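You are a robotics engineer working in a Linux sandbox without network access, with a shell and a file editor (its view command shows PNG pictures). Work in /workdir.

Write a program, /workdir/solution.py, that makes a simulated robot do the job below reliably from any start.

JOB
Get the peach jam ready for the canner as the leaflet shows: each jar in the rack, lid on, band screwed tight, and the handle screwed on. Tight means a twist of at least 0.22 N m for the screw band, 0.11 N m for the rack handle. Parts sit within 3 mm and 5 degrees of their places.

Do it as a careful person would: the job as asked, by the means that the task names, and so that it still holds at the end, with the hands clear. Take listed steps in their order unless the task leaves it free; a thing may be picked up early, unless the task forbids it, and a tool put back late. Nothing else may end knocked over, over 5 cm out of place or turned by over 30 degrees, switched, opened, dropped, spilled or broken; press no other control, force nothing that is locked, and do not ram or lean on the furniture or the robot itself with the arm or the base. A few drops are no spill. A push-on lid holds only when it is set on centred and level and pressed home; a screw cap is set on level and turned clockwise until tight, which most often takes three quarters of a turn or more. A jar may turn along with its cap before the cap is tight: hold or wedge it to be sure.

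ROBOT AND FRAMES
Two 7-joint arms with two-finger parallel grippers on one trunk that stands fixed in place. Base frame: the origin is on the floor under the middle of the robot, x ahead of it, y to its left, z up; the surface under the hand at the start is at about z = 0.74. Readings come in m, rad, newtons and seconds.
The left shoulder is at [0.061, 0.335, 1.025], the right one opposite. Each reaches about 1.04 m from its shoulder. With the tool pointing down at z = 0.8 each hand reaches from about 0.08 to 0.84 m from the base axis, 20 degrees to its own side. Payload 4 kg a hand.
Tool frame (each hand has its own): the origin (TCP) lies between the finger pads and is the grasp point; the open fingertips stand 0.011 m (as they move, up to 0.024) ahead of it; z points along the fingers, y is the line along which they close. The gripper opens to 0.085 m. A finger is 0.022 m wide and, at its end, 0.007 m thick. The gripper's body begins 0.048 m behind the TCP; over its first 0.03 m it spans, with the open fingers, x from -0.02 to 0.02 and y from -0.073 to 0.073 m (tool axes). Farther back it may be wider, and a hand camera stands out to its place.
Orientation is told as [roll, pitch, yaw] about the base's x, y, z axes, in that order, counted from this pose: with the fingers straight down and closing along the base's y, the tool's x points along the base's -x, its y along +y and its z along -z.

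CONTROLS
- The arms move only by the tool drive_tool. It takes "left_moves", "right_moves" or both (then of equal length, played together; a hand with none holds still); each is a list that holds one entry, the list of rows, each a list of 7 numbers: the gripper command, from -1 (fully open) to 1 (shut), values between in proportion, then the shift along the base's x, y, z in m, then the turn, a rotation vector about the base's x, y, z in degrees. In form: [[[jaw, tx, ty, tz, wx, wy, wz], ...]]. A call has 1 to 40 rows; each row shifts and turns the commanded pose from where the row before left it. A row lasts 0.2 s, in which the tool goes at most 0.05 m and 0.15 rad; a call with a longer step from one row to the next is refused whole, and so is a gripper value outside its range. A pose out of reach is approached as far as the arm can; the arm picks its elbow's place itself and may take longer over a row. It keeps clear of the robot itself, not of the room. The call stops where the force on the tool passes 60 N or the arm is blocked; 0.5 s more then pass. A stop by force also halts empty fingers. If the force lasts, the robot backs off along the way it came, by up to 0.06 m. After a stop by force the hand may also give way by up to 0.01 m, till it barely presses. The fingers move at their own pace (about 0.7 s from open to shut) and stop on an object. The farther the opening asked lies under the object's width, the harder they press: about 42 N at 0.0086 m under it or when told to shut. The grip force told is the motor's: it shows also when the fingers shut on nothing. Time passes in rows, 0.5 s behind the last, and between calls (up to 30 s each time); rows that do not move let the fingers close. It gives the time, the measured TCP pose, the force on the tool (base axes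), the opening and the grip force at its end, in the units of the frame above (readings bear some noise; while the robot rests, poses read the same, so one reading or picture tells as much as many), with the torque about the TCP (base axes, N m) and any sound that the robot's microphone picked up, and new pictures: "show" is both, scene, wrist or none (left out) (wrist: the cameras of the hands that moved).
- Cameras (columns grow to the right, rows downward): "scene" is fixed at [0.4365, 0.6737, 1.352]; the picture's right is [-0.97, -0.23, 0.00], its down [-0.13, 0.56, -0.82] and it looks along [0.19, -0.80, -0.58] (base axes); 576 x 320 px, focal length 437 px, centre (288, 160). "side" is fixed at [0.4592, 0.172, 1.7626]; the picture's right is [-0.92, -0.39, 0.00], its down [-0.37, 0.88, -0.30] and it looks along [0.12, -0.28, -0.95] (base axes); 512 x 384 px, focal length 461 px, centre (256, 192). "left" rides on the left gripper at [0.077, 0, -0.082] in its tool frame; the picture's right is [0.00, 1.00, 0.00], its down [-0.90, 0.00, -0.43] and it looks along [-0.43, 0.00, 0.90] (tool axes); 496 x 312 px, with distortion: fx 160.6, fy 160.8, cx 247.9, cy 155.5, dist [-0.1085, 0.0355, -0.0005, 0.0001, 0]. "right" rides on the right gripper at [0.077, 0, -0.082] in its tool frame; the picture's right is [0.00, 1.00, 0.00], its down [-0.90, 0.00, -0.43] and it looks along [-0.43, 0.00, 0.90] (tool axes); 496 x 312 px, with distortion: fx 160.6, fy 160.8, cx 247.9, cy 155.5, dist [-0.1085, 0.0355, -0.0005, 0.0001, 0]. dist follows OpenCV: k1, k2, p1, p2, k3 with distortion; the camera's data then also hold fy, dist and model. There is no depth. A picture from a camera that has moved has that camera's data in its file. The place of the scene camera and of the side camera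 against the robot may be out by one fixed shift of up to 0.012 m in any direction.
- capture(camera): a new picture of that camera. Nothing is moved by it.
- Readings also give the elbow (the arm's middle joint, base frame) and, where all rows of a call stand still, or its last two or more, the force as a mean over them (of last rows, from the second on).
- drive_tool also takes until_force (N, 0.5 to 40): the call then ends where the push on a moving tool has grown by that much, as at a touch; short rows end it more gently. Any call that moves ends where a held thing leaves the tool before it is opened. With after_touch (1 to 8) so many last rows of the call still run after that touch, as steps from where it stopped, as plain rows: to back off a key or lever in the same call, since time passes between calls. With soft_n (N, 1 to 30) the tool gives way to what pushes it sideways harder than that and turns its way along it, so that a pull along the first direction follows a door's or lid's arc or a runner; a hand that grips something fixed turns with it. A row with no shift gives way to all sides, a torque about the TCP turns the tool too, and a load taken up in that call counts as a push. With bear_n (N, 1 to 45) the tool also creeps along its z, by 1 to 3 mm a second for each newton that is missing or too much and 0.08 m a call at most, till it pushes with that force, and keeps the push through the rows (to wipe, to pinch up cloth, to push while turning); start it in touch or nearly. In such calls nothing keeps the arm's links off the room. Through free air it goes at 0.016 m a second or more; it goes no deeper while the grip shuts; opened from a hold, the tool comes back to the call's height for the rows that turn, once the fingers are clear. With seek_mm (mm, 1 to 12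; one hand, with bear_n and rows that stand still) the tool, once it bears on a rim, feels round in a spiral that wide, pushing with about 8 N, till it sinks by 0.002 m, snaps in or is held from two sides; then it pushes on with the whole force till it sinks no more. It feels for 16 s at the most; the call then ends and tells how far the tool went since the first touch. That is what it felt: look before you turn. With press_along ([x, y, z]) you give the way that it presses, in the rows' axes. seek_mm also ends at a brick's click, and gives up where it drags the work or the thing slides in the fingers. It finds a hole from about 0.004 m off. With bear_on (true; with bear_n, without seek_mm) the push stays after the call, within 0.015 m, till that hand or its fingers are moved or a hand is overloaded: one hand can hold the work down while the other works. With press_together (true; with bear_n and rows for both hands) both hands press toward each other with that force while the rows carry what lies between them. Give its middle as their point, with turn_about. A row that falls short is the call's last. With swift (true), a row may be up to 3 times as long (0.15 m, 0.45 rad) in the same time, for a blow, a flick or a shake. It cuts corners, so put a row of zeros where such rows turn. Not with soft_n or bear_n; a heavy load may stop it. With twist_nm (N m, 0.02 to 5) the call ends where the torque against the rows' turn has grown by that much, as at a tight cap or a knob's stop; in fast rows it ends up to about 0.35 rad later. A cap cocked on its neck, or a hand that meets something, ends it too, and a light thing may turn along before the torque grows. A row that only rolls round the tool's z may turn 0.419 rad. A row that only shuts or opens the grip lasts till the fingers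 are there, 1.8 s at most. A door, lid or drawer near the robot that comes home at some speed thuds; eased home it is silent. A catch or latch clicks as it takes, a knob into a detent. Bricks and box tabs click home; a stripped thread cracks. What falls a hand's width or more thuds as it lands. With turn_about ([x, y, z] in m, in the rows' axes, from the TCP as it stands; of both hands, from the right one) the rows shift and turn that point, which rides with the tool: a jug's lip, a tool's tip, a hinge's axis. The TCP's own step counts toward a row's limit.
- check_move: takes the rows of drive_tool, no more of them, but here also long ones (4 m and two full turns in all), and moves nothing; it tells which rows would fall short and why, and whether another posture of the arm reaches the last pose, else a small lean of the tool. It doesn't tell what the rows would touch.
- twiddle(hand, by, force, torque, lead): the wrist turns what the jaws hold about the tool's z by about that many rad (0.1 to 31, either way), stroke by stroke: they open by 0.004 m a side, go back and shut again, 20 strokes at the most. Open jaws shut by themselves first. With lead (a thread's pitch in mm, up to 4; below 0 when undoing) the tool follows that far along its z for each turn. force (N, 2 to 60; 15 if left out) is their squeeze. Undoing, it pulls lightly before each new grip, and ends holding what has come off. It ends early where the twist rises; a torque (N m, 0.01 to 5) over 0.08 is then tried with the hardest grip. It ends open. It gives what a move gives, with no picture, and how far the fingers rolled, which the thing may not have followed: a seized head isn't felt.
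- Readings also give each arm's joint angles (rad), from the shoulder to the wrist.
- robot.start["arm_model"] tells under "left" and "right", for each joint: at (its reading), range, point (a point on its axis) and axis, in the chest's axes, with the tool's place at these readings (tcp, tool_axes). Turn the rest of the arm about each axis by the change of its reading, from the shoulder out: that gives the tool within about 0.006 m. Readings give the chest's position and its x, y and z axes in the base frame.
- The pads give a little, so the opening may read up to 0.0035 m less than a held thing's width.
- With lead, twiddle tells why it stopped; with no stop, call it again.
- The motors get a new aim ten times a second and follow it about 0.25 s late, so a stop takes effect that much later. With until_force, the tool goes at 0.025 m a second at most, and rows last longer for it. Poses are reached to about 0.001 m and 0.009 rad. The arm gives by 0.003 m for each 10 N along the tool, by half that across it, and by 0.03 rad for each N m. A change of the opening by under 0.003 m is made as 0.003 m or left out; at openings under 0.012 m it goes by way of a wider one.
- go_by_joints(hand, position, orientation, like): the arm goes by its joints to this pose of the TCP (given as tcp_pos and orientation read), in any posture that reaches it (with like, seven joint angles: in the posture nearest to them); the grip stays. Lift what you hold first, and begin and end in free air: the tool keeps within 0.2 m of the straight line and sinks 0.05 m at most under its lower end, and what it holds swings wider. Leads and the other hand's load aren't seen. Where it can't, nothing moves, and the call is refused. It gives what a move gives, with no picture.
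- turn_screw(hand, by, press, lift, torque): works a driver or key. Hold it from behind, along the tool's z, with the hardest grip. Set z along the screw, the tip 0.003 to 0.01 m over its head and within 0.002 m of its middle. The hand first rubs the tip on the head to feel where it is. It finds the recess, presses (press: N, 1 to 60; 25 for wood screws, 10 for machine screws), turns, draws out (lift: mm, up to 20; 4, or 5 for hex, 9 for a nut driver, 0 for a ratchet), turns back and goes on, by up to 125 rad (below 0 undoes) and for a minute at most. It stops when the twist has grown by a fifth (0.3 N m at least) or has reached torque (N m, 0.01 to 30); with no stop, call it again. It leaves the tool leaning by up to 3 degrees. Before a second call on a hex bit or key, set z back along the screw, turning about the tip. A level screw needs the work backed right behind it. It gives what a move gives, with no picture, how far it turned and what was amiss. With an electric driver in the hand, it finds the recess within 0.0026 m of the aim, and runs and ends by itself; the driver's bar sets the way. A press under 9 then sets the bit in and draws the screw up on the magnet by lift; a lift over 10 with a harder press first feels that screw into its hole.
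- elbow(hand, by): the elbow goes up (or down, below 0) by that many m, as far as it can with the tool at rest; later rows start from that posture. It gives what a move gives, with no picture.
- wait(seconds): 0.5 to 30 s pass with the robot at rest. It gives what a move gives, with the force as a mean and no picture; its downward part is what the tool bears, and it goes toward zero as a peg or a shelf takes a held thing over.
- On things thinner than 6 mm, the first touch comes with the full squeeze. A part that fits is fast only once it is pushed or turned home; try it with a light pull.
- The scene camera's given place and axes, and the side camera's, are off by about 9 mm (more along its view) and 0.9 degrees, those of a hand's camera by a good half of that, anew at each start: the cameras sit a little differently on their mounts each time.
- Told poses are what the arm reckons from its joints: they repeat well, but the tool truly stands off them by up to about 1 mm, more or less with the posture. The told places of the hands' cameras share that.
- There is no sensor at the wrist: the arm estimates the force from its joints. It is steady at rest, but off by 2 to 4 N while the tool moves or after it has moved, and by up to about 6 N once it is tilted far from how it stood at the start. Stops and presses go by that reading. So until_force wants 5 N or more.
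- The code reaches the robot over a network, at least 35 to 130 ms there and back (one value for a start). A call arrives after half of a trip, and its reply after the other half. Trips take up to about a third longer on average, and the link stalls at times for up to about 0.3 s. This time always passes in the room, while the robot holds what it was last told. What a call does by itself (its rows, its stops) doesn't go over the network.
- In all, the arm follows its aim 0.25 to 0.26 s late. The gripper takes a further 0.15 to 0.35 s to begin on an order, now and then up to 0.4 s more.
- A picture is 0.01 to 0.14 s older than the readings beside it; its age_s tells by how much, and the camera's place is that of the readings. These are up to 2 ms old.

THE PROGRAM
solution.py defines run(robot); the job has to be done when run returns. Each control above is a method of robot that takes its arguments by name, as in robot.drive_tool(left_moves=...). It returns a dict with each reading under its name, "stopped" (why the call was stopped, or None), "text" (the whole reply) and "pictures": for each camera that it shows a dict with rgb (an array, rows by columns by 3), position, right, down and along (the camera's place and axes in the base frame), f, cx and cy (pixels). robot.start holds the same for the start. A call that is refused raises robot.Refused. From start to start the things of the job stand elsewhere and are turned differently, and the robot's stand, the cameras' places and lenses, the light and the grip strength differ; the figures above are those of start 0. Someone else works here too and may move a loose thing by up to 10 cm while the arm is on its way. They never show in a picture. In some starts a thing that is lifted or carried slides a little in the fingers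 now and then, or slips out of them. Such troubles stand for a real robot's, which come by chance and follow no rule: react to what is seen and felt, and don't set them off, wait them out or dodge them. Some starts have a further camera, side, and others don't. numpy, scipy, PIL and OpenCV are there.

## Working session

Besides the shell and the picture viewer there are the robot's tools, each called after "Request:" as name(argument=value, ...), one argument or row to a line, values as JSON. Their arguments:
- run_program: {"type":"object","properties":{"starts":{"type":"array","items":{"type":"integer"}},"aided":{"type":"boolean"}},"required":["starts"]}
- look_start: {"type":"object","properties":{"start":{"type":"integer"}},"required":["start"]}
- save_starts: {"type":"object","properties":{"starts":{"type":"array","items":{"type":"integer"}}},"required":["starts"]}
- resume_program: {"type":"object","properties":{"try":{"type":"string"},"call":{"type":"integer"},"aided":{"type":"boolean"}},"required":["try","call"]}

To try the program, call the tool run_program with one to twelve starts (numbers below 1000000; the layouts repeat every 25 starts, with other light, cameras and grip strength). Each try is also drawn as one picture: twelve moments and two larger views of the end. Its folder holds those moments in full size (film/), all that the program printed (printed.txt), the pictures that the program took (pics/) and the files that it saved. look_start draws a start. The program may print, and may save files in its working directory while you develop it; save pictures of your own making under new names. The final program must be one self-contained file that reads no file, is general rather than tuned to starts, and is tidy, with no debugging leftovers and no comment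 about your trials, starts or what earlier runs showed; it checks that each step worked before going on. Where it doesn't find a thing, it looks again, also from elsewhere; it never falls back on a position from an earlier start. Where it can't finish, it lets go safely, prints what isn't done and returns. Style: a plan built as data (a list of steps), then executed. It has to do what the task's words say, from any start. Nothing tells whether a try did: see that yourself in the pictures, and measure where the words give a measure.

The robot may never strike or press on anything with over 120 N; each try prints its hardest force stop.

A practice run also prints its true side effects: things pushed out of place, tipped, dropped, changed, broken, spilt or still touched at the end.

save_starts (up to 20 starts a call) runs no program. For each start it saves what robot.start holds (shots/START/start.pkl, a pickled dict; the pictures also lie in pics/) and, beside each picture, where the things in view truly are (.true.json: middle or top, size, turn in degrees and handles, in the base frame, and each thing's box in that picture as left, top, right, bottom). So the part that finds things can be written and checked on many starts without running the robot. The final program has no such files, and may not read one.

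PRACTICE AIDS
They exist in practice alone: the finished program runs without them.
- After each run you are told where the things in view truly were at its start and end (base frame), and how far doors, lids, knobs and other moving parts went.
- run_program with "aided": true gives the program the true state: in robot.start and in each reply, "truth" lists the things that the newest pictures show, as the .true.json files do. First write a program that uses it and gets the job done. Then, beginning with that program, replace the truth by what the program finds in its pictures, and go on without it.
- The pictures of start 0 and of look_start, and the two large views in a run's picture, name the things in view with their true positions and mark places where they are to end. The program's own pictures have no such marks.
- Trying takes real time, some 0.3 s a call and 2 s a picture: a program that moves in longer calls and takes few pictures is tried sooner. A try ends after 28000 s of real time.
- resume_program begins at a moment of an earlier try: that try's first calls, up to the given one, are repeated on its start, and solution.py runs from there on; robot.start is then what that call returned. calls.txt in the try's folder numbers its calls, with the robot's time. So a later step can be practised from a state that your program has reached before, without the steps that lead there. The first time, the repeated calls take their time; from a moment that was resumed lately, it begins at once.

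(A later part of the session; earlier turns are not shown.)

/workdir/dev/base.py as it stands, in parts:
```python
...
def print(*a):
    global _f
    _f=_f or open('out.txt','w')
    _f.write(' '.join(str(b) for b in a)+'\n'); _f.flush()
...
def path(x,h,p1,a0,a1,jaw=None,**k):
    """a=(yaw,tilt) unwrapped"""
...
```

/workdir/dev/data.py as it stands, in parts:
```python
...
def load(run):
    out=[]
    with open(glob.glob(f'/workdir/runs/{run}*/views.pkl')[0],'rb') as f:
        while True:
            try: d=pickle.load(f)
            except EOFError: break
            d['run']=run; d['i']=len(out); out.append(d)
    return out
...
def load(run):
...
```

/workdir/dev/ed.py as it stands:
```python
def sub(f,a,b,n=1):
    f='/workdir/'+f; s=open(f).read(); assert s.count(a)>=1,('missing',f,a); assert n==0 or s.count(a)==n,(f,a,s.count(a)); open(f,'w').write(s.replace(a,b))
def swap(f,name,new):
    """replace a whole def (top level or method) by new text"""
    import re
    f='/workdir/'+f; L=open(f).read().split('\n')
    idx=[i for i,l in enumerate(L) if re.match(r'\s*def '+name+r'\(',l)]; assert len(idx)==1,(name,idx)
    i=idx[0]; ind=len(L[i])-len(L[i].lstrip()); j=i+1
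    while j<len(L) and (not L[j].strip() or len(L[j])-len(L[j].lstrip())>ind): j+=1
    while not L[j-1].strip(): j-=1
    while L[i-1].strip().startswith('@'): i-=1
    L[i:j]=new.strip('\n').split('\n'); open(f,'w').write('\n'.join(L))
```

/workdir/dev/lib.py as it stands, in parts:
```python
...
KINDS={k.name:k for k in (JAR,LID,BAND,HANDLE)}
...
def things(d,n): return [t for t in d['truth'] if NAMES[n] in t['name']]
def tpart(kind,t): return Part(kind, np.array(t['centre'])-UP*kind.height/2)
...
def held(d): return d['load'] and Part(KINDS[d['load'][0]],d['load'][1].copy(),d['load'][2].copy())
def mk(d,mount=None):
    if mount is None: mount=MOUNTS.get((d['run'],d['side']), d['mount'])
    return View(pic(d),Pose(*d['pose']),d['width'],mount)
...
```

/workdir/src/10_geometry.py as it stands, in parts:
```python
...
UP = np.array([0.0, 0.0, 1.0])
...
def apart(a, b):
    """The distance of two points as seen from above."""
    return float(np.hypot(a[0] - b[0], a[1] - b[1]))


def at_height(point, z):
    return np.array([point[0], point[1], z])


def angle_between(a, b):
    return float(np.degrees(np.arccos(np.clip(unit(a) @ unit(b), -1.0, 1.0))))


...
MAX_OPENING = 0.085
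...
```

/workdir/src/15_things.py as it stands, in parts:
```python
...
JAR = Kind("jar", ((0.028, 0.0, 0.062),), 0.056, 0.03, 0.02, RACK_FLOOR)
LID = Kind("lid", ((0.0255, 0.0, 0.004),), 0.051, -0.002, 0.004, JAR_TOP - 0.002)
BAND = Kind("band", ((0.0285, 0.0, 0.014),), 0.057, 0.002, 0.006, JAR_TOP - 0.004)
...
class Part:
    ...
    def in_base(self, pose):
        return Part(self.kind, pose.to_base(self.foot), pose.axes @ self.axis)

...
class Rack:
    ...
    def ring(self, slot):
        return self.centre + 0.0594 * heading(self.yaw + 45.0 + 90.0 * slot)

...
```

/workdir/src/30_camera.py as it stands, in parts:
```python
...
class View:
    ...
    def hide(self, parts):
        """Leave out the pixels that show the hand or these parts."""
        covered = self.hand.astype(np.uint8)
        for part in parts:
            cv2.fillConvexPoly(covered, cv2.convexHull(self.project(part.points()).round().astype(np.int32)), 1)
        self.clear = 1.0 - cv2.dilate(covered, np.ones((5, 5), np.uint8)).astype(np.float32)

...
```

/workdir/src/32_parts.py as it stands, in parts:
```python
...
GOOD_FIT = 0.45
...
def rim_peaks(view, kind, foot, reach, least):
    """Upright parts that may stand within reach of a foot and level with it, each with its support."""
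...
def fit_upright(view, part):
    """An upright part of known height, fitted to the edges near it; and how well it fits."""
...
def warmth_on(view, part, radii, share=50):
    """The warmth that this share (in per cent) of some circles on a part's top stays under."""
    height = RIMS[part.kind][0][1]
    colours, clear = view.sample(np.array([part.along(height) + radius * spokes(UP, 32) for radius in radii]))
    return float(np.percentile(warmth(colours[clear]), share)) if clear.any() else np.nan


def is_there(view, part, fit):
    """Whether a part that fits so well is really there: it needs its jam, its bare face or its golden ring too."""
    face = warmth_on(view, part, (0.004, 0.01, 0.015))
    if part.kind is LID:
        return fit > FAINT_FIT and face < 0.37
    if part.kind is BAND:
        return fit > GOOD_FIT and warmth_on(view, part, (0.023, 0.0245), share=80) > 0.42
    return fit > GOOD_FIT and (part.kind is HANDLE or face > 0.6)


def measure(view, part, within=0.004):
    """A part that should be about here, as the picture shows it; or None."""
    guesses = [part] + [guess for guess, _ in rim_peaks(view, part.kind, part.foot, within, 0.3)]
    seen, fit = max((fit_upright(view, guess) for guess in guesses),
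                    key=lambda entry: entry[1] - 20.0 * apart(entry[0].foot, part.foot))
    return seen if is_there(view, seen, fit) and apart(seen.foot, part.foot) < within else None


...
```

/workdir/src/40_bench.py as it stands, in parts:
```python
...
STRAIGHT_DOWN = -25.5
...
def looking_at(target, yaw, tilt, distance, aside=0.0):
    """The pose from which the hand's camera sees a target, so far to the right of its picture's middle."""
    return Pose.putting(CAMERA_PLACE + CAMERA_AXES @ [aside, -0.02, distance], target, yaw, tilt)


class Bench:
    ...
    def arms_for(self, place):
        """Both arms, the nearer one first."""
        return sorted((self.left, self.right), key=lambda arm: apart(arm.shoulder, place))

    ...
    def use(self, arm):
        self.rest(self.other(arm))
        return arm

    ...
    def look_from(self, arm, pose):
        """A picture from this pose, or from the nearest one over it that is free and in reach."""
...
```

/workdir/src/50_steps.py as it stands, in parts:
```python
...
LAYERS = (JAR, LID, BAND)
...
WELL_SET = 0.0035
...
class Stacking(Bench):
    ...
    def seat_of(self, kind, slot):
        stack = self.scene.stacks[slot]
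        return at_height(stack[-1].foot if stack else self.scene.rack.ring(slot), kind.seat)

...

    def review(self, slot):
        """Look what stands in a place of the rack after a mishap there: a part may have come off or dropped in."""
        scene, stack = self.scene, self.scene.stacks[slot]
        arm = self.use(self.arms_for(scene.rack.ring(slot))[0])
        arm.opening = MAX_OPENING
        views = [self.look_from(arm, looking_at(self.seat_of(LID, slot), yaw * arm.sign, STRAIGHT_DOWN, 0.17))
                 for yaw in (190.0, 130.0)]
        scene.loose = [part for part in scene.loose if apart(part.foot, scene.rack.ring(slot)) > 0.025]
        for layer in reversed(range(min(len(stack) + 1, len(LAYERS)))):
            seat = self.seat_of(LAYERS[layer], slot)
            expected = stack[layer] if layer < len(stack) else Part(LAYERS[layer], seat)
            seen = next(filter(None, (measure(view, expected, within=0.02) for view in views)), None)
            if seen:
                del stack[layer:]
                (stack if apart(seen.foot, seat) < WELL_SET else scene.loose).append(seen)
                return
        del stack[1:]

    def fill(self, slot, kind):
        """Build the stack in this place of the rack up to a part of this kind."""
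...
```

```bash
cd /workdir && cat src/52_bands.py src/54_handle.py src/60_run.py
```

```text
# ---------------------------------------------------------------------------
# Screwing the bands on
# ---------------------------------------------------------------------------

BAND_TRAVEL = 0.007
RUN_DOWN_TURN = 660.0
BAND_TWISTS = (0.4, 0.4, 0.36, 0.33, 0.3, 0.3)    # N m to be felt, stroke by stroke
HOLD_HEIGHT = RACK_FLOOR + 0.0415
ARM_GIVE = 1.72    # degrees for each N m


def band_grasp(band, yaw, tilt):
    return grasp_of(band, yaw, tilt).raised(corner_drop(tilt))


def lowered(band, depth):
    """The band after it has gone so far down its thread."""
    return Part(BAND, at_height(band.foot, BAND.seat - depth))


class Banding(Stacking):

    def plan_strokes(self, slot):
        """The arm, tilt and first and last yaw of a long stroke that turns this band."""
        stack = self.scene.stacks[slot]
        band, solids = lowered(stack[-1], BAND_TRAVEL), self.scene.solids(but=stack)
        options = []
        for arm, tilt in product(self.arms_at_hand(), TILTS[:4]):
            run = []
            for yaw in sorted(arm.yaws, reverse=True):
                pose = band_grasp(band, yaw, tilt)
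                free = arm.reaches(pose.raised(0.03)) and clearance(pose, BAND.opening, solids) > 0.004
                run = [*run, yaw][-23:] if free else []
                if len(run) > 3:
                    merit = len(run) + tilt / 6.0 - abs(abs(np.mean(run)) - 170.0) / 100.0
                    options.append((merit, arm, tilt, run[0], run[-1]))
        if not options:
            raise Trouble("no hand can turn the band")
        return max(options, key=lambda option: option[0])[1:]

    def see_band(self, arm, band, pose):
        """Measure where a band sits on its jar, and whether it has gone down its thread."""
        view = self.look_from(arm, pose.raised(0.03))
        fits = [fit_upright(view, measure(view, guess, within=0.008) or guess)
                for guess in (lowered(band, 0.0), lowered(band, BAND_TRAVEL))]
        seen, fit = max(fits, key=lambda entry: entry[1] - 20.0 * apart(entry[0].foot, band.foot))
        if not is_there(view, seen, fit):
            raise Trouble("the band is not to be seen on its jar")
        band.foot = seen.foot

    def run_down(self, slot):
        """Turn the band down its thread, pressing on it so that the jar stays still."""
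        self.fill(slot, BAND)
        band = self.scene.stacks[slot][-1]
        arm, tilt, first, last = self.plan_strokes(slot)
        self.use(arm).opening = BAND.opening
        self.see_band(arm, band, band_grasp(band, (first + last) / 2, tilt))
        start = band_grasp(band, first, tilt)
        self.travel(arm, start.raised(0.025))
        self.reach_round(arm, band, start.raised(0.02), start)
        strokes = int(np.ceil(RUN_DOWN_TURN / (first - last)))
        turns = np.linspace(0.0, -RUN_DOWN_TURN / strokes, int(RUN_DOWN_TURN / strokes / ROW_TURN) + 2).tolist()
        for stroke in range(1, strokes + 1):
            self.close_on(arm, BAND)
            stopped = arm.drive(arm.rows([start] * 4 + [start.turned(turn, band.foot) for turn in turns]), **PRESS_DOWN)
            arm.grip(BAND.opening)
            if stopped:
                raise Trouble(f"turning the band was stopped: {stopped}")
            depth = min(1.2 * stroke / strokes, 1.0) * BAND_TRAVEL
            band.foot = lowered(band, max(depth, BAND.seat - band.foot[2])).foot
            start = band_grasp(band, first, tilt)
            if stroke < strokes:
                arm.go(*[start.turned(turn, band.foot) for turn in reversed(turns)])
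                arm.go_exactly(start)
        arm.go(arm.pose.raised(0.03))
        self.see_band(arm, band, band_grasp(band, first + turns[-1], tilt))
        if band.foot[2] > BAND.seat - BAND_TRAVEL / 2:
            raise Trouble("the band has not gone down its thread")
        self.slot_in_work = None

    def plan_tightening(self, slot):
        """An arm and its pose to hold the jar from the side, and the other arm's pose to turn the band."""
        stack = self.scene.stacks[slot]
        band = stack[-1]
        solids = self.scene.solids(but=stack) + self.scene.floors()
        holds = []
        for holder, side, tilt in product((self.left, self.right), range(42, 139, 6), (44.0, 48.0, 52.0, 56.0)):
            place = at_height(band.foot, HOLD_HEIGHT) + 0.001 * heading(side * holder.sign)
            corner = [-FINGER_HALF_WIDTH, 0.0, tips_ahead(JAR.width)]
            hold = Pose.putting(corner, place, (side + 180.0) * holder.sign, tilt)
            if holder.reaches(hold, hold.backed(0.05)):
                holds.append((clearance(hold, 0.066, solids, 0.008), holder, hold))
        most, best = 0.001, None
        for hold_room, holder, hold in sorted(holds, key=lambda entry: -entry[0]):
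            if hold_room <= most:
                break
            turner, around = self.other(holder), solids + hand_solids(hold, JAR.width)
            for aside, tilt in product((0.0, -10.0, 10.0, -20.0, 20.0), (30.0, 36.0, 24.0, 42.0)):
                yaw = turner.winding_for(hold.yaw + 180.0 + aside)
                ends = [band_grasp(band, yaw + end, tilt) for end in (8.0, -8.0)]
                if turner.reaches(*ends, ends[0].backed(0.05)):
                    room = min(clearance(end, 0.066, around, hold_room) for end in ends)
                    if room > most:
                        most, best = room, (holder, hold, ends[0])
        if best is None:
            raise Trouble("the two hands have no room round the jar")
        return best

    def tighten(self, slot):
        """One hand holds the jar and feels the twist, while the other one turns the band."""
        jar, _, band = self.scene.stacks[slot]
        holder, hold, grasp = self.plan_tightening(slot)
        turner = self.other(holder)
        holder.opening = turner.opening = 0.066
        self.travel(self.use(holder), hold.backed(0.05))
        self.reach_round(holder, jar, hold.backed(0.035), hold)
        self.close_on(holder, JAR, firmly=True)
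        self.travel(turner, grasp.backed(0.05))
        self.reach_round(turner, band, grasp.backed(0.022), grasp)
        for needed in BAND_TWISTS:
            tight = self.twist(turner, holder, band.foot, needed)
            turner.grip(0.066)
            if tight:
                break
            turner.go_exactly(grasp)
        turner.go(turner.pose.backed(0.05))
        holder.grip(0.066)
        holder.go(holder.pose.backed(0.05))
        if not tight:
            raise Trouble("the band does not get tight")

    def twist(self, turner, holder, centre, needed):
        """One short stroke, step by step. Tells whether the holding arm has felt, and given to, the needed twist."""
        def strain():
            return (holder.twist_about(centre) + holder.pose.yaw / ARM_GIVE) / 2

        turner.drive(turner.rows([turner.pose] * 4))
        slack, felt, pose = strain(), [0.0], turner.pose
        self.close_on(turner, BAND, firmly=True)
        while len(felt) <= 8 and min(felt[-2:]) < needed:
            before, pose = pose, pose.turned(-2.0, centre)
            turner.drive(turner.rows([before, pose, pose, pose]))
            felt.append(slack - strain())
        return min(felt[-2:]) >= needed


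# ---------------------------------------------------------------------------
# Screwing the handle on
# ---------------------------------------------------------------------------

SLANT = 40.0
LYING_RISE = 3.3
KNOB_THICKNESS = 0.018
HANDLE_TWIST = 0.2    # N m
LEAST_ROLL = 14.0     # rad
KNOB_GRIP = HANDLE.seat + HANDLE.height + 0.006


@dataclass
class Grasp:
    arm: Arm
    pose: Pose
    width: float

    @classmethod
    def of_shaft(cls, arm, handle, way, slant=SLANT, flip=1.0, height=HANDLE.grip_height):
        """Coming across the shaft this way, with the fingers slanted toward the socket."""
        cos, sin = np.cos(np.radians(slant)), np.sin(np.radians(slant))
        x, z = -flip * (handle.axis * cos + way * sin), way * cos - handle.axis * sin
        point = handle.along(height) - z * (tips_ahead(HANDLE.width) - 0.005)
        return cls(arm, arm.pose_with(point, x, z), HANDLE.width)

    @classmethod
    def of_knob(cls, arm, handle, way, flip):
        """Taking the nearer half of the knob by its faces."""
        point = handle.along(KNOB_MIDDLE) - way * (tips_ahead(KNOB_THICKNESS) + 0.0045)
        return cls(arm, arm.pose_with(point, np.cross(flip * handle.axis, way), way), KNOB_THICKNESS)


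def down_across(axis):
    return unit(np.cross(axis, np.cross(axis, UP)))


def ways_across(handle):
    """The directions in which the fingers may come across the handle, the better ones first."""
    if handle.lean < 20.0:
        return [heading(angle) for angle in sorted(range(-120, 121, 15), key=abs)]
    return [Rotation.from_rotvec(handle.axis * roll, degrees=True).apply(down_across(handle.axis))
            for roll in sorted(range(-40, 41, 10), key=abs)]


def laying_pose(arm, held, laid):
    """The pose in which the handle, held as it is, lies as laid, with the hand over it."""
    def frame(axis, way):
        return np.column_stack([axis, way, np.cross(axis, way)])

    axes = frame(laid.axis, down_across(laid.axis)) @ frame(held.axis, -down_across(held.axis)).T
    return arm.pose_with(laid.foot - axes @ held.foot, axes[:, 0], axes[:, 2])


class Job(Banding):

    def is_free(self, grasp, but=(), room=0.003):
        """Whether the arm gets its open fingers to this grasp of the handle, and away again."""
        pose, opening, solids = grasp.pose, grasp.width + FINGER_ROOM, self.scene.solids(but)
        poses = (pose, pose.backed(0.025), pose.backed(0.055), pose.raised(LIFT))
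        return (grasp.arm.reaches(*poses) and clearance(pose, opening, self.scene.floors()) > room / 2
                and all(clearance(pose, opening, solids) > room for pose in poses))

    def mounting_pose(self, arm, held):
        """The best pose that stands the held handle on the rack's stud; or None."""
        poses = [held.upright_at(at_height(self.scene.rack.centre, HANDLE.seat), yaw) for yaw in arm.yaws]
        poses = [pose for pose in poses if arm.reaches(pose.backed(0.06), pose.raised(0.09))]
        return self.best_pose(arm, poses, HANDLE.opening, self.scene.solids(), arm.sign * 30.0)

    def grasp_to_mount(self, handle, but=()):
        """A grasp with which the handle can be stood on the stud; or None."""
        for arm, way in product(self.arms_for(handle.foot), ways_across(handle)):
            grasp = Grasp.of_shaft(arm, handle, way)
            if self.is_free(grasp, [handle, *but]) and self.mounting_pose(arm, handle.in_tool(grasp.pose)):
                return grasp
        return None

    def grasp_to_move(self, handle):
        """A grasp with which the handle can be laid down elsewhere; or None."""
        (handy, others), grasps = self.places_to_lay([handle]), []
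        for way, arm, flip in product(ways_across(handle), self.arms_for(handle.foot), (1.0, -1.0)):
            grasps += [Grasp.of_shaft(arm, handle, way, slant, flip, height)
                       for slant, height in product((0.0, 20.0, -20.0, SLANT, -SLANT), (0.062, 0.048, 0.034))]
            grasps += [Grasp.of_knob(arm, handle, way, flip)] if handle.lean > 20.0 else []
        for room, places in ((0.005, handy[:3]), (0.005, handy), (0.005, others), (0.002, handy + others)):
            for grasp in grasps:
                if self.is_free(grasp, [handle], room) and self.first_to_lay(
                        grasp.arm, handle.in_tool(grasp.pose), grasp.width, places, [handle]):
                    return grasp
        return None

    def places_to_lay(self, but=()):
        """Where the handle would lie free on the board: the places where it is then easy to take, and the others."""
        scene, handy, others = self.scene, [], []
        spots = [scene.board.cell(*cell) for cell in ((-0.5, -1.0), (0.0, -0.8), (0.9, 0.2))] if scene.board else []
        for direction, spot in product((180.0, 200.0, 160.0, 225.0, 135.0, 260.0, 100.0, 0.0, 315.0, 45.0), spots):
            axis = unit(heading(direction) + UP * np.tan(np.radians(LYING_RISE)))
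            laid = Part(HANDLE, at_height(spot - axis * HANDLE.grip_height, BOARD_FLOOR + 0.01), axis)
            if room_around(laid.points(), scene.solids(but), 0.006) >= 0.006:
                grasp = self.grasp_to_mount(laid, but)
                (handy if grasp and grasp.arm is self.arms_for(spot)[0] else others).append(laid)
        return handy, others

    def first_to_lay(self, arm, held, width, places, but=()):
        """The first of the places in which this arm can lay the held handle; or None."""
        return next((laid for laid in places if self.is_free(Grasp(arm, laying_pose(arm, held, laid), width), but)), None)

    def see_handle(self):
        """The loose handle, measured from close by."""
        if not self.scene.parts(HANDLE):
            raise Trouble("the handle is not to be seen")
        handle = self.scene.parts(HANDLE)[0]
        arm = self.use(self.arms_for(handle.foot)[0])
        arm.opening = MAX_OPENING
        middle = handle.top if handle.lean < 20.0 else handle.along(HANDLE.grip_height)
        for yaw in (180.0, 135.0, 225.0):
            view = self.look_from(arm, looking_at(middle, yaw * arm.sign, STRAIGHT_DOWN, 0.18))
            seen = locate_handle(view, handle, self.scene)
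            if seen:
                handle.foot, handle.axis = seen.foot, seen.axis
                return handle
        raise Trouble("the handle is not where it was")

    def take_handle(self, handle, grasp):
        arm = self.use(grasp.arm)
        arm.opening = grasp.width + FINGER_ROOM
        self.travel(arm, grasp.pose.backed(0.055))
        self.reach_round(arm, handle, grasp.pose.backed(0.025), grasp.pose)
        self.take(arm, handle, grasp.width)

    def see_held_handle(self, arm):
        seen = measure_held_handle(self.look(arm), arm.load.in_base(arm.pose))
        if seen:
            arm.load = seen.in_tool(arm.pose)

    def lay_handle_down(self, arm):
        laid = self.first_to_lay(arm, arm.load, arm.load_width, chain(*self.places_to_lay()))
        if laid is None:
            raise Trouble("there is no room to lay the handle down")
        pose = laying_pose(arm, arm.load, laid)
        self.travel(arm, pose.raised(0.02))
        arm.feel(pose, beyond=0.002, force=5.0, pace=0.002)
        arm.release()
        self.scene.loose.append(laid)
        arm.go(arm.pose.backed(0.055))

    def ready_handle(self):
        """See that the handle lies well away from the rack and the right way round. Tells it and how to take it."""
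        for _ in range(4):
            handle = self.see_handle()
            in_the_way = min(apart(end, self.scene.rack.centre) for end in (handle.foot, handle.top)) < 0.19
            final = self.grasp_to_mount(handle)
            first = self.grasp_to_move(handle) if in_the_way or final is None else None
            if first is None and final is None:
                raise Trouble("no hand gets at the handle")
            if first is None:
                return handle, final
            self.take_handle(handle, first)
            self.lay_handle_down(first.arm)
        raise Trouble("the handle does not lie as it should")

    def mount_handle(self):
        """Stand the handle on the rack's stud."""
        scene = self.scene
        self.look_over_rack(self.arms_at_hand()[0])
        handle, grasp = self.ready_handle()
        arm = grasp.arm
        self.take_handle(handle, grasp)
        self.see_held_handle(arm)
        for seek in (5.0, 7.0, 9.0):
            pose = self.mounting_pose(arm, arm.load)
            if pose is None:
                raise Trouble("there is no room to stand the handle on the stud")
            self.travel(arm, pose.raised(0.09))
            self.see_held_handle(arm)
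            pose = arm.load.upright_at(at_height(scene.rack.centre, STUD_TOP), pose.yaw)
            arm.go(pose.raised(0.09))
            arm.go_exactly(pose.raised(0.01))
            if arm.feel(pose, beyond=0.004, force=5.0, pace=0.002) < 0.005:
                arm.press(seek_mm=seek)
            arm.check_load()
            if arm.pose.to_base(arm.load.foot)[2] < STUD_TOP - 0.005:
                arm.release()
                scene.mounted.append(Part(HANDLE, at_height(scene.rack.centre, HANDLE.seat)))
                return arm.go(arm.pose.backed(0.06))
            arm.go(arm.pose.raised(0.02))
        raise Trouble("the handle does not go onto the stud")

    def look_over_rack(self, arm):
        """Measure the rack from above. Tells the picture in which it was seen."""
        self.use(arm).opening = MAX_OPENING
        for yaw in (180.0, 135.0, 225.0):
            view = self.look_from(arm, looking_at(self.scene.rack.centre, yaw * arm.sign, STRAIGHT_DOWN, 0.27))
            rack = track_rack(view, self.scene.rack)
            if rack:
                self.scene.move_rack(rack)
                return view
        raise Trouble("the rack is not where it was")

    def screw_handle(self):
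        scene = self.scene
        if not scene.mounted:
            self.mount_handle()
        arm = self.arms_for(scene.rack.centre)[0]
        if measure(self.look_over_rack(arm), scene.mounted[0], within=0.012) is None:
            scene.mounted.clear()
            raise Trouble("the handle does not stand on the stud")
        arm.opening = 0.052
        pose = Pose(at_height(scene.rack.centre, KNOB_GRIP), arm.sign * MIDDLE_YAW)
        self.travel(arm, pose.raised(0.035))
        self.reach_round(arm, scene.mounted[0], pose.raised(0.025), pose)
        tight = self.turn_knob(arm)
        arm.go(arm.pose.raised(0.04))
        if not tight:
            raise Trouble("the handle does not get tight")

    def turn_knob(self, arm):
        """Tells whether the twist has risen at the end of the thread, or twice running."""
        rolled, stops = 0.0, 0
        for _ in range(6):
            reply = self.link.call("twiddle", hand=arm.side, by=2.0 if stops else 8.0, force=15.0,
                                   torque=HANDLE_TWIST, lead=1.0)
            rolled += float(reply["fingers rolled"])
            stops = stops + 1 if "torque asked" in (reply["stopped"] or "") else 0
            if stops >= (1 if rolled > LEAST_ROLL else 2):
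                return True
        return False

    def put_back(self, arm):
        """Set a held part down where it came from, or the handle where it is easy to take."""
        if arm.load.kind is HANDLE:
            return self.lay_handle_down(arm)
        self.travel(arm, arm.taken_at.raised(0.02))
        arm.feel(arm.taken_at, beyond=0.004, force=5.0, pace=0.002)
        self.scene.loose.append(arm.load.in_base(arm.pose))
        arm.load = None

    def let_go(self):
        """Set down what is held, open the fingers and draw the hands back, the upper one first."""
        for arm in sorted((self.left, self.right), key=lambda arm: -arm.pose.point[2]):
            if arm.load and arm.holds(arm.load_width):
                arm.go(arm.pose.raised(0.02))
                self.put_back(arm)
            arm.load = None
            arm.grip(min(max(arm.opening, arm.width + 0.01), MAX_OPENING))
            if arm.pose.point[2] < 0.9:
                arm.follow(between(arm.pose, arm.within_reach(arm.pose.backed(0.06)), shift=0.015))

    def recover(self):
        self.let_go()
        if self.scene.rack:
            self.find_rack()
            if self.slot_in_work is not None:
                self.review(self.slot_in_work)
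            self.survey()

    def finish(self):
        self.let_go()
        for arm in self.arms_at_hand():
            self.rest(arm)


# ---------------------------------------------------------------------------
# The plan
# ---------------------------------------------------------------------------

ATTEMPTS = 5
SLOTS = (0, 3, 1, 2)
SLOT_NAMES = ("far left", "near left", "near right", "far right")


@dataclass
class Step:
    text: str
    action: object
    arguments: tuple = ()


def make_plan(job):
    arms = (job.left, job.right)
    plan = [Step(f"take the {arm.side} hand aside", job.unfold, (arm,)) for arm in arms]
    plan += [Step("find the rack", job.find_rack)]
    plan += [Step(f"check the {arm.side} hand's camera", job.calibrate, (arm,)) for arm in arms]
    plan += [Step("find the parts", job.survey), Step("draw the rack within reach", job.draw_rack)]
    plan += [Step(f"set the {SLOT_NAMES[slot]} {kind.name} in its place", job.fill, (slot, kind))
             for kind in (JAR, LID) for slot in SLOTS]
    for slot in SLOTS:
        plan += [Step(f"set the {SLOT_NAMES[slot]} band on its jar", job.fill, (slot, BAND)),
                 Step(f"screw the {SLOT_NAMES[slot]} band down", job.run_down, (slot,))]
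    plan += [Step("lay the handle ready", job.ready_handle)]
    plan += [Step(f"tighten the {SLOT_NAMES[slot]} band", job.tighten, (slot,)) for slot in (3, 2, 1, 0)]
    return plan + [Step("screw the handle on", job.screw_handle)]


def carry_out(job, step):
    """Do a step; where it goes wrong, look the table over anew and try again. Tells whether it is done."""
    for attempt in range(ATTEMPTS):
        try:
            if attempt:
                job.recover()
            step.action(*step.arguments)
            return True
        except Trouble as trouble:
            print(f"Trouble in '{step.text}': {trouble}.")
    return False


def run(robot):
    job = Job(robot)
    plan = make_plan(job)
    while plan and carry_out(job, plan[0]):
        plan.pop(0)
    try:
        job.finish()
    except Trouble as trouble:
        print(f"The hands are not back at the sides: {trouble}.")
    print("Not done: " + "; ".join(step.text for step in plan) + "." if plan else "The jars are ready for the canner.")
```

```bash
cd /workdir && cat dev/devhooks.py dev/t21.py dev/brief.sh dev/resume.py build.sh; ls runs dev
```

```text
# ---- development hooks ----
STEP = ['']; CALLS = [0]; JOB = [None]; RESUME = None; STOP_AT = None; MAX_TROUBLES = 8; TROUBLES = [0]
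def _dev_look(self, arm):
    rep = self.link.call('capture', camera=arm.side)
    pic = rep['pictures'][arm.side]
    view = View(pic, arm.pose, arm.width, arm.mount)
    view.truth = rep.get('truth') or []; view.i = _dev_look.n; _dev_look.n += 1
    f = sys._getframe(1); tags = []
    while f and len(tags) < 4: tags.append(f.f_code.co_name); f = f.f_back
    with open('views.pkl', 'ab') as out:
        pickle.dump(dict(side=arm.side, tag='<'.join(tags), step=STEP[0], pic={**pic, 'rgb': cv2.imencode('.png', pic['rgb'])[1]}, pose=(view.pose.point, *view.pose.angles.tolist()), width=arm.width,
                         mount=arm.mount, load=pk(arm.load), truth=view.truth, t=self.link.readings['time_s'], call=CALLS[0], state=dump_state(self)), out)
    return view
_dev_look.n = 0
Bench.look = _dev_look
_call = Link.call
def _dev_call(self, control, **a):
    rep = _call(self, control, **a); CALLS[0] += 1
    for l in rep['text'].split('\n'):
        if any(w in l for w in ('sound', 'thud', 'crack', 'click', 'short', 'left the', 'leaves', 'blocked', 'rolled', 'first touch')) or (l.startswith('stopped') and 'changed by as much' not in l): log('   !', CALLS[0], l[:150])
    if control == 'twiddle' and 'fingers rolled' not in rep:
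        log('KEYS', list(rep)); rep['fingers rolled'] = 8.0
    return rep
Link.call = _dev_call
def _near(T, name, place):
    T = [t for t in T if NAMES[name] in t['name']]
    return min(T, key=lambda t: np.linalg.norm(np.array(t['centre']) - place)) if T else None
def _err(view, part):
    t = _near(view.truth, part.kind.name, part.along(part.kind.height / 2))
    return '' if t is None else 'err ' + mm(part.along(part.kind.height / 2) - t['centre']) + ' lean %.0f/%s' % (part.lean, t['tilt'])
def _wrap_measure(name):
    f = globals()[name]
    def g(view, part, *a, **k):
        before = unpk(pk(part)); seen = f(view, part, *a, **k)
        fit = '%.2f' % fit_upright(view, seen or part)[1] if name in ('measure', 'measure_freely') and part.lean < 20 else ''
        log('    ', name, sys._getframe(1).f_code.co_name, '#%d' % view.i, part.kind.name, fit, ('shift ' + mm(seen.foot - before.foot) + ' ' + _err(view, seen)) if seen else 'NONE, prior ' + _err(view, before))
        return seen
    globals()[name] = g
for _n in ('measure', 'measure_freely', 'measure_held_handle', 'locate_handle'): _wrap_measure(_n)
_track = track_rack
def track_rack(view, rack):
    r = _track(view, rack); t = _near(view.truth, 'rack', rack.centre)
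    if r is None or apart(r.centre, rack.centre) > 0.0015 or t and apart(r.centre, t['centre']) > 0.0015:
        log('     rack', '#%d' % view.i, 'NONE' if r is None else 'shift ' + mm((r.centre - rack.centre)[:2]) + ' %.1f' % (r.yaw - rack.yaw) + (' err ' + mm((r.centre - t['centre'])[:2]) if t else ''))
    return r
_feel = Arm.feel
def _dev_feel(self, goal, *a, **k):
    short = _feel(self, goal, *a, **k); who = sys._getframe(1).f_code.co_name
    if who != 'reach_round' or abs(short) > 0.0012: log('     feel', who, 'short', mm(short), self.side, self.pose.angles.round(), 'F', self.read('wrist_force'), 'w', self.width)
    return short
Arm.feel = _dev_feel
def dev_truth(arm, place):
    T = arm.link.call('capture', camera=arm.side).get('truth') or [] if AIDED[0] else []
    b, j, r = _near(T, 'band', place), _near(T, 'jar', place), _near(T, 'rack', place)
    return '' if not (b and j) else 'band %s tilt %s jar %s %s rel %s rack %s' % (b['centre'], b['tilt'], j['centre'], j['yaw'], (b['yaw'] - j['yaw']) % 360, r and r['yaw'])
_twist = Banding.twist
def _dev_twist(self, turner, holder, centre, needed):
    trace = []; d = turner.drive
    def drive(*a, **k):
        r = d(*a, **k); trace.append((holder.twist_about(centre), holder.pose.yaw / ARM_GIVE)); return r
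    turner.drive = drive
    try: tight = _twist(self, turner, holder, centre, needed)
    finally: del turner.drive
    T = trace[0] - np.array(trace[1:])
    log('     twist', tight, T[:, 0].round(2), T[:, 1].round(2), 'fN', turner.read('finger_force'), dev_truth(turner, centre).split('] ')[-1])
    return tight
Banding.twist = _dev_twist
_exact = Arm.go_exactly
def _dev_exact(self, goal):
    errs = []; g = self.go
    def go(*a): g(*a); errs.append(mm(self.pose.point - goal.point) + '%.1f' % np.abs(self.pose.angles - goal.angles).max())
    self.go = go
    try: _exact(self, goal)
    finally:
        del self.go
        if len(errs) > 3: log('     exact', sys._getframe(1).f_code.co_name, self.side, *errs, 'j', self.read('joint angles').round(1))
Arm.go_exactly = _dev_exact
def _wrap_method(cls, name, text):
    f = getattr(cls, name)
    def g(self, *a, **k):
        r = f(self, *a, **k); t = text(self, r, *a)
        if t: log('    ', name, t)
        return r
    setattr(cls, name, g)
_wrap_method(Banding, 'plan_tightening', lambda s, r, slot: '%s %s %s' % (r[0].side, r[1].angles, r[2].angles))
_wrap_method(Banding, 'plan_strokes', lambda s, r, slot: '%s %s' % (r[0].side, r[1:]))
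_wrap_method(Banding, 'see_band', lambda s, r, arm, band, pose: 'z %.3f' % band.top[2])
_wrap_method(Bench, 'survey', lambda s, r: 'board %s leaflet %s missing %s ' % (s.scene.board and s.scene.board.centre, bool(s.scene.leaflet), [s.scene.missing(k) for k in (JAR, LID, BAND, HANDLE)]) + ' '.join(p.kind.name[0] + mm(p.foot[:2]) for p in s.scene.loose))
_wrap_method(Bench, 'note_neighbours', lambda s, r, v, p: ' '.join('STRAY ' + p.kind.name + mm(p.foot) for p in s.scene.strays))
_wrap_method(Stacking, 'take', lambda s, r, arm, p, w: '%s %s %s w %s' % (arm.side, mm(p.foot), arm.pose.angles.round(), arm.width))
_wrap_method(Stacking, 'lower', lambda s, r, arm, seat, pose: ('%s short %s F %s' % (r, mm(arm.pose.point[2] - pose.point[2]), arm.read('wrist_force'))) if arm.load.kind is BAND or not r else '')
_wrap_method(Stacking, 'review', lambda s, r, slot: '%s %s' % ([p.kind.name for p in s.scene.stacks[slot]], [p.kind.name + mm(p.foot) for p in s.scene.loose if apart(p.foot, s.scene.rack.centre) < 0.1]))
_wrap_method(Job, 'turn_knob', lambda s, r, arm: '%s %s' % (r, [(t['name'][-6:], t['centre'], t['yaw']) for t in (s.link.call('capture', camera=arm.side).get('truth') or []) if 'rack' in t['name']]))
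AIDED = [False]
_make_plan = make_plan
def make_plan(job):
    plan = _make_plan(job); JOB[0] = job; AIDED[0] = bool(job.link.readings.get('truth'))
    for k, step in enumerate(plan): step.number = k
    if RESUME:
        CALLS[0], number, state = pickle.loads(base64.b64decode(RESUME)); restore_state(job, state); plan = plan[number:]
    def traced(step, action):
        def g(*a):
            try: return action(*a)
            except Trouble as trouble: dev_trouble(job, trouble); raise
        return g
    for step in plan: step.action = traced(step, step.action)
    job.recover = traced(None, job.recover)
    return [s for s in plan if STOP_AT is None or s.number < STOP_AT]
def dev_trouble(job, trouble):
    log('TROUBLE call', CALLS[0], trouble, [(f.name, f.lineno) for f in traceback.extract_tb(trouble.__traceback__) if not f.name.startswith(('g', '_dev'))])
    for arm in (job.left, job.right):
        if apart(arm.pose.point, arm.home.point) > 0.02: show(arm, '    ')
    TROUBLES[0] += 1
    if TROUBLES[0] >= MAX_TROUBLES: raise SystemExit
_carry_out = carry_out
def carry_out(job, step):
    STEP[0] = '%d %s' % (step.number, step.text)
    log('==', STEP[0], 'call', CALLS[0], 't', job.link.readings['time_s'], 'cpu', round(time.process_time()))
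    with open('states.pkl', 'ab') as out: pickle.dump((CALLS[0], step.number, dump_state(job)), out)
    return _carry_out(job, step)
# false positives / misses of measure() in review-like use
from lib import *
from collections import Counter
C=Counter()
for r in ['024_start0','024_start1','024_start13','024_start2','024_start22','024_start3']:
    for d in load(r):
        if not any(w in d['tag'] for w in ('see_band','look_over','see_seat')): continue
        v=mk(d,d['mount'])
        if d['load']: v.hide([held(d).in_base(v.pose)])
        P={n:[tpart(KINDS[n],t) for t in things(d,n) if t['tilt']<3] for n in ('jar','lid','band')}
        for j in P['jar']:
            if j.foot[2]<0.7475 or angle_between(v.place-j.top,UP)>30: continue
            on=lambda n:[p for p in P[n] if apart(p.foot,j.foot)<0.005 and p.foot[2]<0.81]
            top='band' if on('band') else 'lid' if on('lid') else 'jar'
            res=[]
            for k in (BAND,LID,JAR):
                exp=on(k.name)[0] if k is BAND and top=='band' else Part(k,at_height(j.foot,k.seat))
                if measure(v,exp,within=0.02): res.append(k.name); break
            C[(top,*res)]+=1
            if [top]!=res: print(r,d['i'],top,res,d['tag'][:30],round(np.linalg.norm(v.place-j.top),2))
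print(C)
#!/bin/bash
# brief.sh RUN FROM_STEP TO_STEP
awk -v a=$2 -v b=$3 '/^== /{n=$2} n>=a && n<=b' /workdir/runs/$1/out.txt | cut -c1-${4:-200}
"""resume.py RUN STEP [STOP_AT] : appends the saved state to solution.py and prints the call to resume at"""
import sys, pickle, base64
run, number = sys.argv[1], int(sys.argv[2])
with open(f'/workdir/runs/{run}/states.pkl','rb') as f:
    while True:
        s=pickle.load(f)
        if s[1]==number: break
open('/workdir/solution.py','a').write('\nRESUME = %r\nSTOP_AT = %s\n'%(base64.b64encode(pickle.dumps(s)), sys.argv[3] if len(sys.argv)>3 else None))
print('call',s[0])
#!/bin/bash
cd /workdir
case $1 in
 dev) cat src/[1-6]*.py dev/devtools.py dev/devhooks.py > solution.py;;
 final) cat src/[1-6]*.py > solution.py;;
esac
python3 -c "import runpy;runpy.run_path('/workdir/solution.py')"; rm -f out.txt
dev:
a1.py
a2.py
a3.py
a3b.py
a4.py
a5.py
a6.py
base.py
brief.sh
collect.py
corr3L.npy
corr3left.npy
corr3right.npy
corrT3left.npy
corrT3right.npy
data.py
devhooks.py
devtools.py
e1.py
e2.py
e3.py
e4.py
e5.py
e6.py
e7.py
e8.py
e9.py
ed.py
g1.py
h1.py
h2.py
h3.py
h4.py
lay.py
lib.py
m1.py
m2.py
mounts.pkl
off.py
resume.py
sheet.py
t0.py
t1.py
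t10.py
t11.py
t12.py
t13.py
t14.py
t15.py
t16.py
t17.py
t18.py
t19.py
t2.py
t20.py
t21.py
t3.py
t4.py
t5.py
t6.py
t7.py
t8.py
t9.py
tr.py
truthsight.py
vis.py
x1.py
x2.py

runs:
003_start1
004_start3
005_start3
006_start3
007_start3
008_start3
009_start3
010_start3
011_start3
012_start3
013_start3
014_start3
015_start3
016_start3
017_start3
018_start3
019_start3
020_start10
021_start10
022_start10
023_start1
023_start13
023_start2
023_start20
023_start22
023_start7
024_start0
024_start1
024_start13
024_start2
024_start22
024_start3
025_start1
026_start13
```

```bash
cd /workdir/dev && cat > t22.py <<'EOF'
# features for the review: face / ring warmth and fits
from lib import *
rows={}
for r in ['024_start0','024_start1','024_start13','024_start2','024_start22','024_start3']:
    for d in load(r):
        if not any(w in d['tag'] for w in ('see_band','look_over','see_seat')): continue
        v=mk(d,d['mount'])
        if d['load']: v.hide([held(d).in_base(v.pose)])
        P={n:[tpart(KINDS[n],t) for t in things(d,n) if t['tilt']<3] for n in ('jar','lid','band')}
        for j in P['jar']:
            if j.foot[2]<0.7475 or angle_between(v.place-j.top,UP)>30: continue
            on=lambda n:[p for p in P[n] if apart(p.foot,j.foot)<0.005 and p.foot[2]<0.81]
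            top='band' if on('band') else 'lid' if on('lid') else 'jar'
            exp=on('band')[0] if top=='band' else Part(BAND,at_height(j.foot,BAND.seat))
            guesses=[exp]+[g for g,_ in rim_peaks(v,BAND,exp.foot,0.02,0.3)]
            seen,fit=max((fit_upright(v,g) for g in guesses),key=lambda e:e[1]-20*apart(e[0].foot,exp.foot))
            rows.setdefault(top,[]).append((fit,warmth_on(v,seen,(0.004,0.01,0.015)),warmth_on(v,seen,(0.023,0.0245),80),warmth_on(v,seen,(0.023,0.0245),50),warmth_on(v,seen,(0.023,0.0245),20),apart(seen.foot,exp.foot)*1000,np.linalg.norm(v.place-j.top)))
np.set_printoptions(precision=2,suppress=True,linewidth=160)
for k,R in rows.items():
    R=np.array(R); print(k,len(R),'fit face r80 r50 r20 off dist'); print(np.nanpercentile(R,[0,5,25,50,75,95,100],axis=0))
R=np.array(rows['lid']); print(R[(R[:,0]>0.45)&(R[:,2]>0.42)])
R=np.array(rows['band']); print(R[(R[:,0]<0.55)|(R[:,2]<0.48)])
EOF
time python3 t22.py
```

```text
jar 70 fit face r80 r50 r20 off dist
[[ 0.    0.66  0.36  0.1   0.02  0.    0.1 ]
 [ 0.02  1.12  0.39  0.17  0.04  0.07  0.12]
 [ 0.24  1.24  0.52  0.27  0.13  0.72  0.14]
 [ 0.42  1.36  0.84  0.59  0.26  2.13  0.16]
 [ 0.47  1.45  1.12  0.77  0.55  7.4   0.17]
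 [ 0.58  1.59  1.52  1.01  0.67  9.86  0.19]
 [ 0.64  1.71  1.61  1.07  0.87 13.94  0.2 ]]
lid 62 fit face r80 r50 r20 off dist
[[ 0.    0.01  0.11  0.07 -0.    0.    0.12]
 [ 0.18  0.04  0.13  0.07  0.02  0.18  0.12]
 [ 0.33  0.08  0.24  0.12  0.05  0.89  0.14]
 [ 0.38  0.15  0.36  0.18  0.07  2.64  0.15]
 [ 0.46  0.18  0.59  0.23  0.15  5.86  0.17]
 [ 0.53  0.23  1.13  0.88  0.58  8.21  0.17]
 [ 0.69  0.77  1.42  1.17  0.76 14.98  0.18]]
band 65 fit face r80 r50 r20 off dist
[[0.45 0.04 0.07 0.02 0.   0.15 0.13]
 [0.58 0.07 0.48 0.1  0.03 0.3  0.14]
 [0.69 0.12 0.82 0.7  0.21 0.61 0.15]
 [0.76 0.16 0.94 0.86 0.73 1.1  0.17]
 [0.79 0.2  1.03 0.93 0.82 1.53 0.22]
 [0.85 0.25 1.19 0.99 0.87 2.19 0.23]
 [0.86 0.32 1.4  1.06 0.94 2.44 0.23]]
[[0.52 0.23 0.9  0.24 0.2  7.26 0.17]
 [0.51 0.05 0.7  0.15 0.07 7.55 0.15]
 [0.53 0.16 0.47 0.19 0.13 6.02 0.16]
 [0.49 0.08 0.75 0.24 0.06 8.01 0.16]
 [0.51 0.08 0.45 0.25 0.15 0.74 0.17]
 [0.48 0.04 0.59 0.13 0.05 7.33 0.16]
 [0.45 0.08 0.56 0.2  0.07 6.11 0.18]
 [0.52 0.2  0.8  0.21 0.14 8.18 0.17]]
[[0.71 0.07 0.39 0.12 0.03 0.81 0.22]
 [0.53 0.05 0.59 0.02 0.   0.72 0.2 ]
 [0.56 0.08 0.46 0.07 0.01 1.37 0.22]
 [0.58 0.07 0.46 0.1  0.01 1.57 0.22]
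 [0.45 0.09 0.07 0.05 0.04 0.58 0.22]]
real	0m25.923s
user	0m22.388s
sys	0m0.823s
```

```bash
cd /workdir && python3 - <<'EOF'
import sys; sys.path.insert(0,'dev')
from ed import sub, swap
sub('src/32_parts.py','''        return fit > GOOD_FIT and warmth_on(view, part, (0.023, 0.0245), share=80) > 0.42''','''        return fit > GOOD_FIT and face < 0.85 and warmth_on(view, part, (0.023, 0.0245), share=80) > 0.42''')
EOF
cd dev && cat > t21.py <<'EOF'
# false positives / misses of measure() in review-like use
from lib import *
from collections import Counter
C=Counter()
for r in ['024_start0','024_start1','024_start13','024_start2','024_start22','024_start3']:
    for d in load(r):
        if not any(w in d['tag'] for w in ('see_band','look_over','see_seat')): continue
        v=mk(d,d['mount'])
        if d['load']: v.hide([held(d).in_base(v.pose)])
        P={n:[tpart(KINDS[n],t) for t in things(d,n) if t['tilt']<3] for n in ('jar','lid','band')}
        for j in P['jar']:
            if j.foot[2]<0.7475 or angle_between(v.place-j.top,UP)>30: continue
            on=lambda n:[p for p in P[n] if apart(p.foot,j.foot)<0.005 and p.foot[2]<0.81]
            top='band' if on('band') else 'lid' if on('lid') else 'jar'
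            res=[]
            for k in (BAND,LID,JAR):
                exp=on(k.name)[0] if k is BAND and top=='band' else Part(k,at_height(j.foot,k.seat))
                seen=measure(v,exp,within=0.02)
                if seen: res.append((round(fit_upright(v,seen)[1]-20*apart(seen.foot,exp.foot),2),k.name))
            res.sort(reverse=True)
            got=[x[1] for x in res[:1]]
            C[(top,*got)]+=1
            if [top]!=got or len(res)>1 and res[0][0]-res[1][0]<0.15: print(r,d['i'],top,res,d['tag'][:30],round(np.linalg.norm(v.place-j.top),2))
print(C)
EOF
time python3 t21.py
```

```text
024_start0 24 jar [] look_from<see_seat<lower<set_d 0.1
024_start0 56 jar [] look_from<see_seat<lower<set_d 0.16
024_start0 61 lid [] look_from<see_seat<lower<set_d 0.15
024_start0 66 lid [] look_from<see_seat<lower<set_d 0.15
024_start0 77 lid [] look_from<see_seat<lower<set_d 0.17
024_start0 80 band [(0.67, 'band'), (0.54, 'lid')] look_from<see_band<g<run_down 0.16
024_start13 39 jar [] look_from<see_seat<lower<set_d 0.17
024_start13 44 jar [] look_from<see_seat<lower<set_d 0.16
024_start13 49 lid [] look_from<see_seat<lower<set_d 0.15
024_start13 54 lid [] look_from<see_seat<lower<set_d 0.16
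024_start13 59 lid [(0.62, 'lid'), (0.48, 'band')] look_from<see_seat<lower<set_d 0.17
024_start13 69 band [(0.65, 'band'), (0.59, 'lid')] look_from<see_band<g<run_down 0.17
024_start13 88 band [(0.39, 'lid')] look_from<look_over_rack<mount 0.22
024_start2 52 jar [] look_from<see_seat<lower<set_d 0.16
024_start2 72 lid [] look_from<see_seat<lower<set_d 0.18
024_start22 41 jar [(0.16, 'lid')] look_from<see_seat<lower<set_d 0.17
024_start22 70 lid [] look_from<see_seat<lower<set_d 0.18
024_start22 133 band [(0.39, 'lid')] look_from<look_over_rack<screw 0.22
024_start3 43 jar [] look_from<see_seat<lower<set_d 0.15
024_start3 63 lid [] look_from<see_seat<lower<set_d 0.16
024_start3 103 jar [] look_from<see_seat<lower<set_d 0.12
024_start3 104 jar [] look_from<see_seat<lower<set_d 0.12
Counter({('band', 'band'): 63, ('jar', 'jar'): 61, ('lid', 'lid'): 54, ('jar',): 8, ('lid',): 8, ('band', 'lid'): 2, ('jar', 'lid'): 1})
real	0m52.854s
user	0m49.832s
sys	0m0.994s
```

```bash
cd /workdir && python3 - <<'EOF'
import sys; sys.path.insert(0,'dev')
from ed import sub, swap
swap('src/50_steps.py','review','''    def review(self, slot):
        """Look what stands in a place of the rack after a mishap there: a part may have come off or dropped in."""
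        scene, stack = self.scene, self.scene.stacks[slot]
        arm = self.use(self.arms_for(scene.rack.ring(slot))[0])
        arm.opening = MAX_OPENING
        views = [self.look_from(arm, looking_at(self.seat_of(LID, slot), yaw * arm.sign, STRAIGHT_DOWN, 0.17))
                 for yaw in (190.0, 130.0)]
        likely = stack + [Part(kind, self.seat_of(kind, slot)) for kind in LAYERS[len(stack):len(stack) + 1]]
        sightings = [(view, measure(view, part, within=0.02)) for view, part in product(views, likely)]
        fits = [(fit_upright(view, seen)[1], seen) for view, seen in sightings if seen]
        scene.loose = [part for part in scene.loose if apart(part.foot, scene.rack.ring(slot)) > 0.025]
        if not fits:
            del stack[1:]
            return
        uppermost = max(fits, key=lambda entry: entry[0])[1]
        in_place = apart(uppermost.foot, self.seat_of(uppermost.kind, slot)) < WELL_SET
        del stack[LAYERS.index(uppermost.kind):]
        (stack if in_place else scene.loose).append(uppermost)
''')
EOF
sed -n '/def review/,/def fill/p' src/50_steps.py; ./build.sh dev
```

```text
    def review(self, slot):
        """Look what stands in a place of the rack after a mishap there: a part may have come off or dropped in."""
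        scene, stack = self.scene, self.scene.stacks[slot]
        arm = self.use(self.arms_for(scene.rack.ring(slot))[0])
        arm.opening = MAX_OPENING
        views = [self.look_from(arm, looking_at(self.seat_of(LID, slot), yaw * arm.sign, STRAIGHT_DOWN, 0.17))
                 for yaw in (190.0, 130.0)]
        likely = stack + [Part(kind, self.seat_of(kind, slot)) for kind in LAYERS[len(stack):len(stack) + 1]]
        sightings = [(view, measure(view, part, within=0.02)) for view, part in product(views, likely)]
        fits = [(fit_upright(view, seen)[1], seen) for view, seen in sightings if seen]
        scene.loose = [part for part in scene.loose if apart(part.foot, scene.rack.ring(slot)) > 0.025]
        if not fits:
            del stack[1:]
            return
        uppermost = max(fits, key=lambda entry: entry[0])[1]
        in_place = apart(uppermost.foot, self.seat_of(uppermost.kind, slot)) < WELL_SET
        del stack[LAYERS.index(uppermost.kind):]
        (stack if in_place else scene.loose).append(uppermost)

    def fill(self, slot, kind):
```

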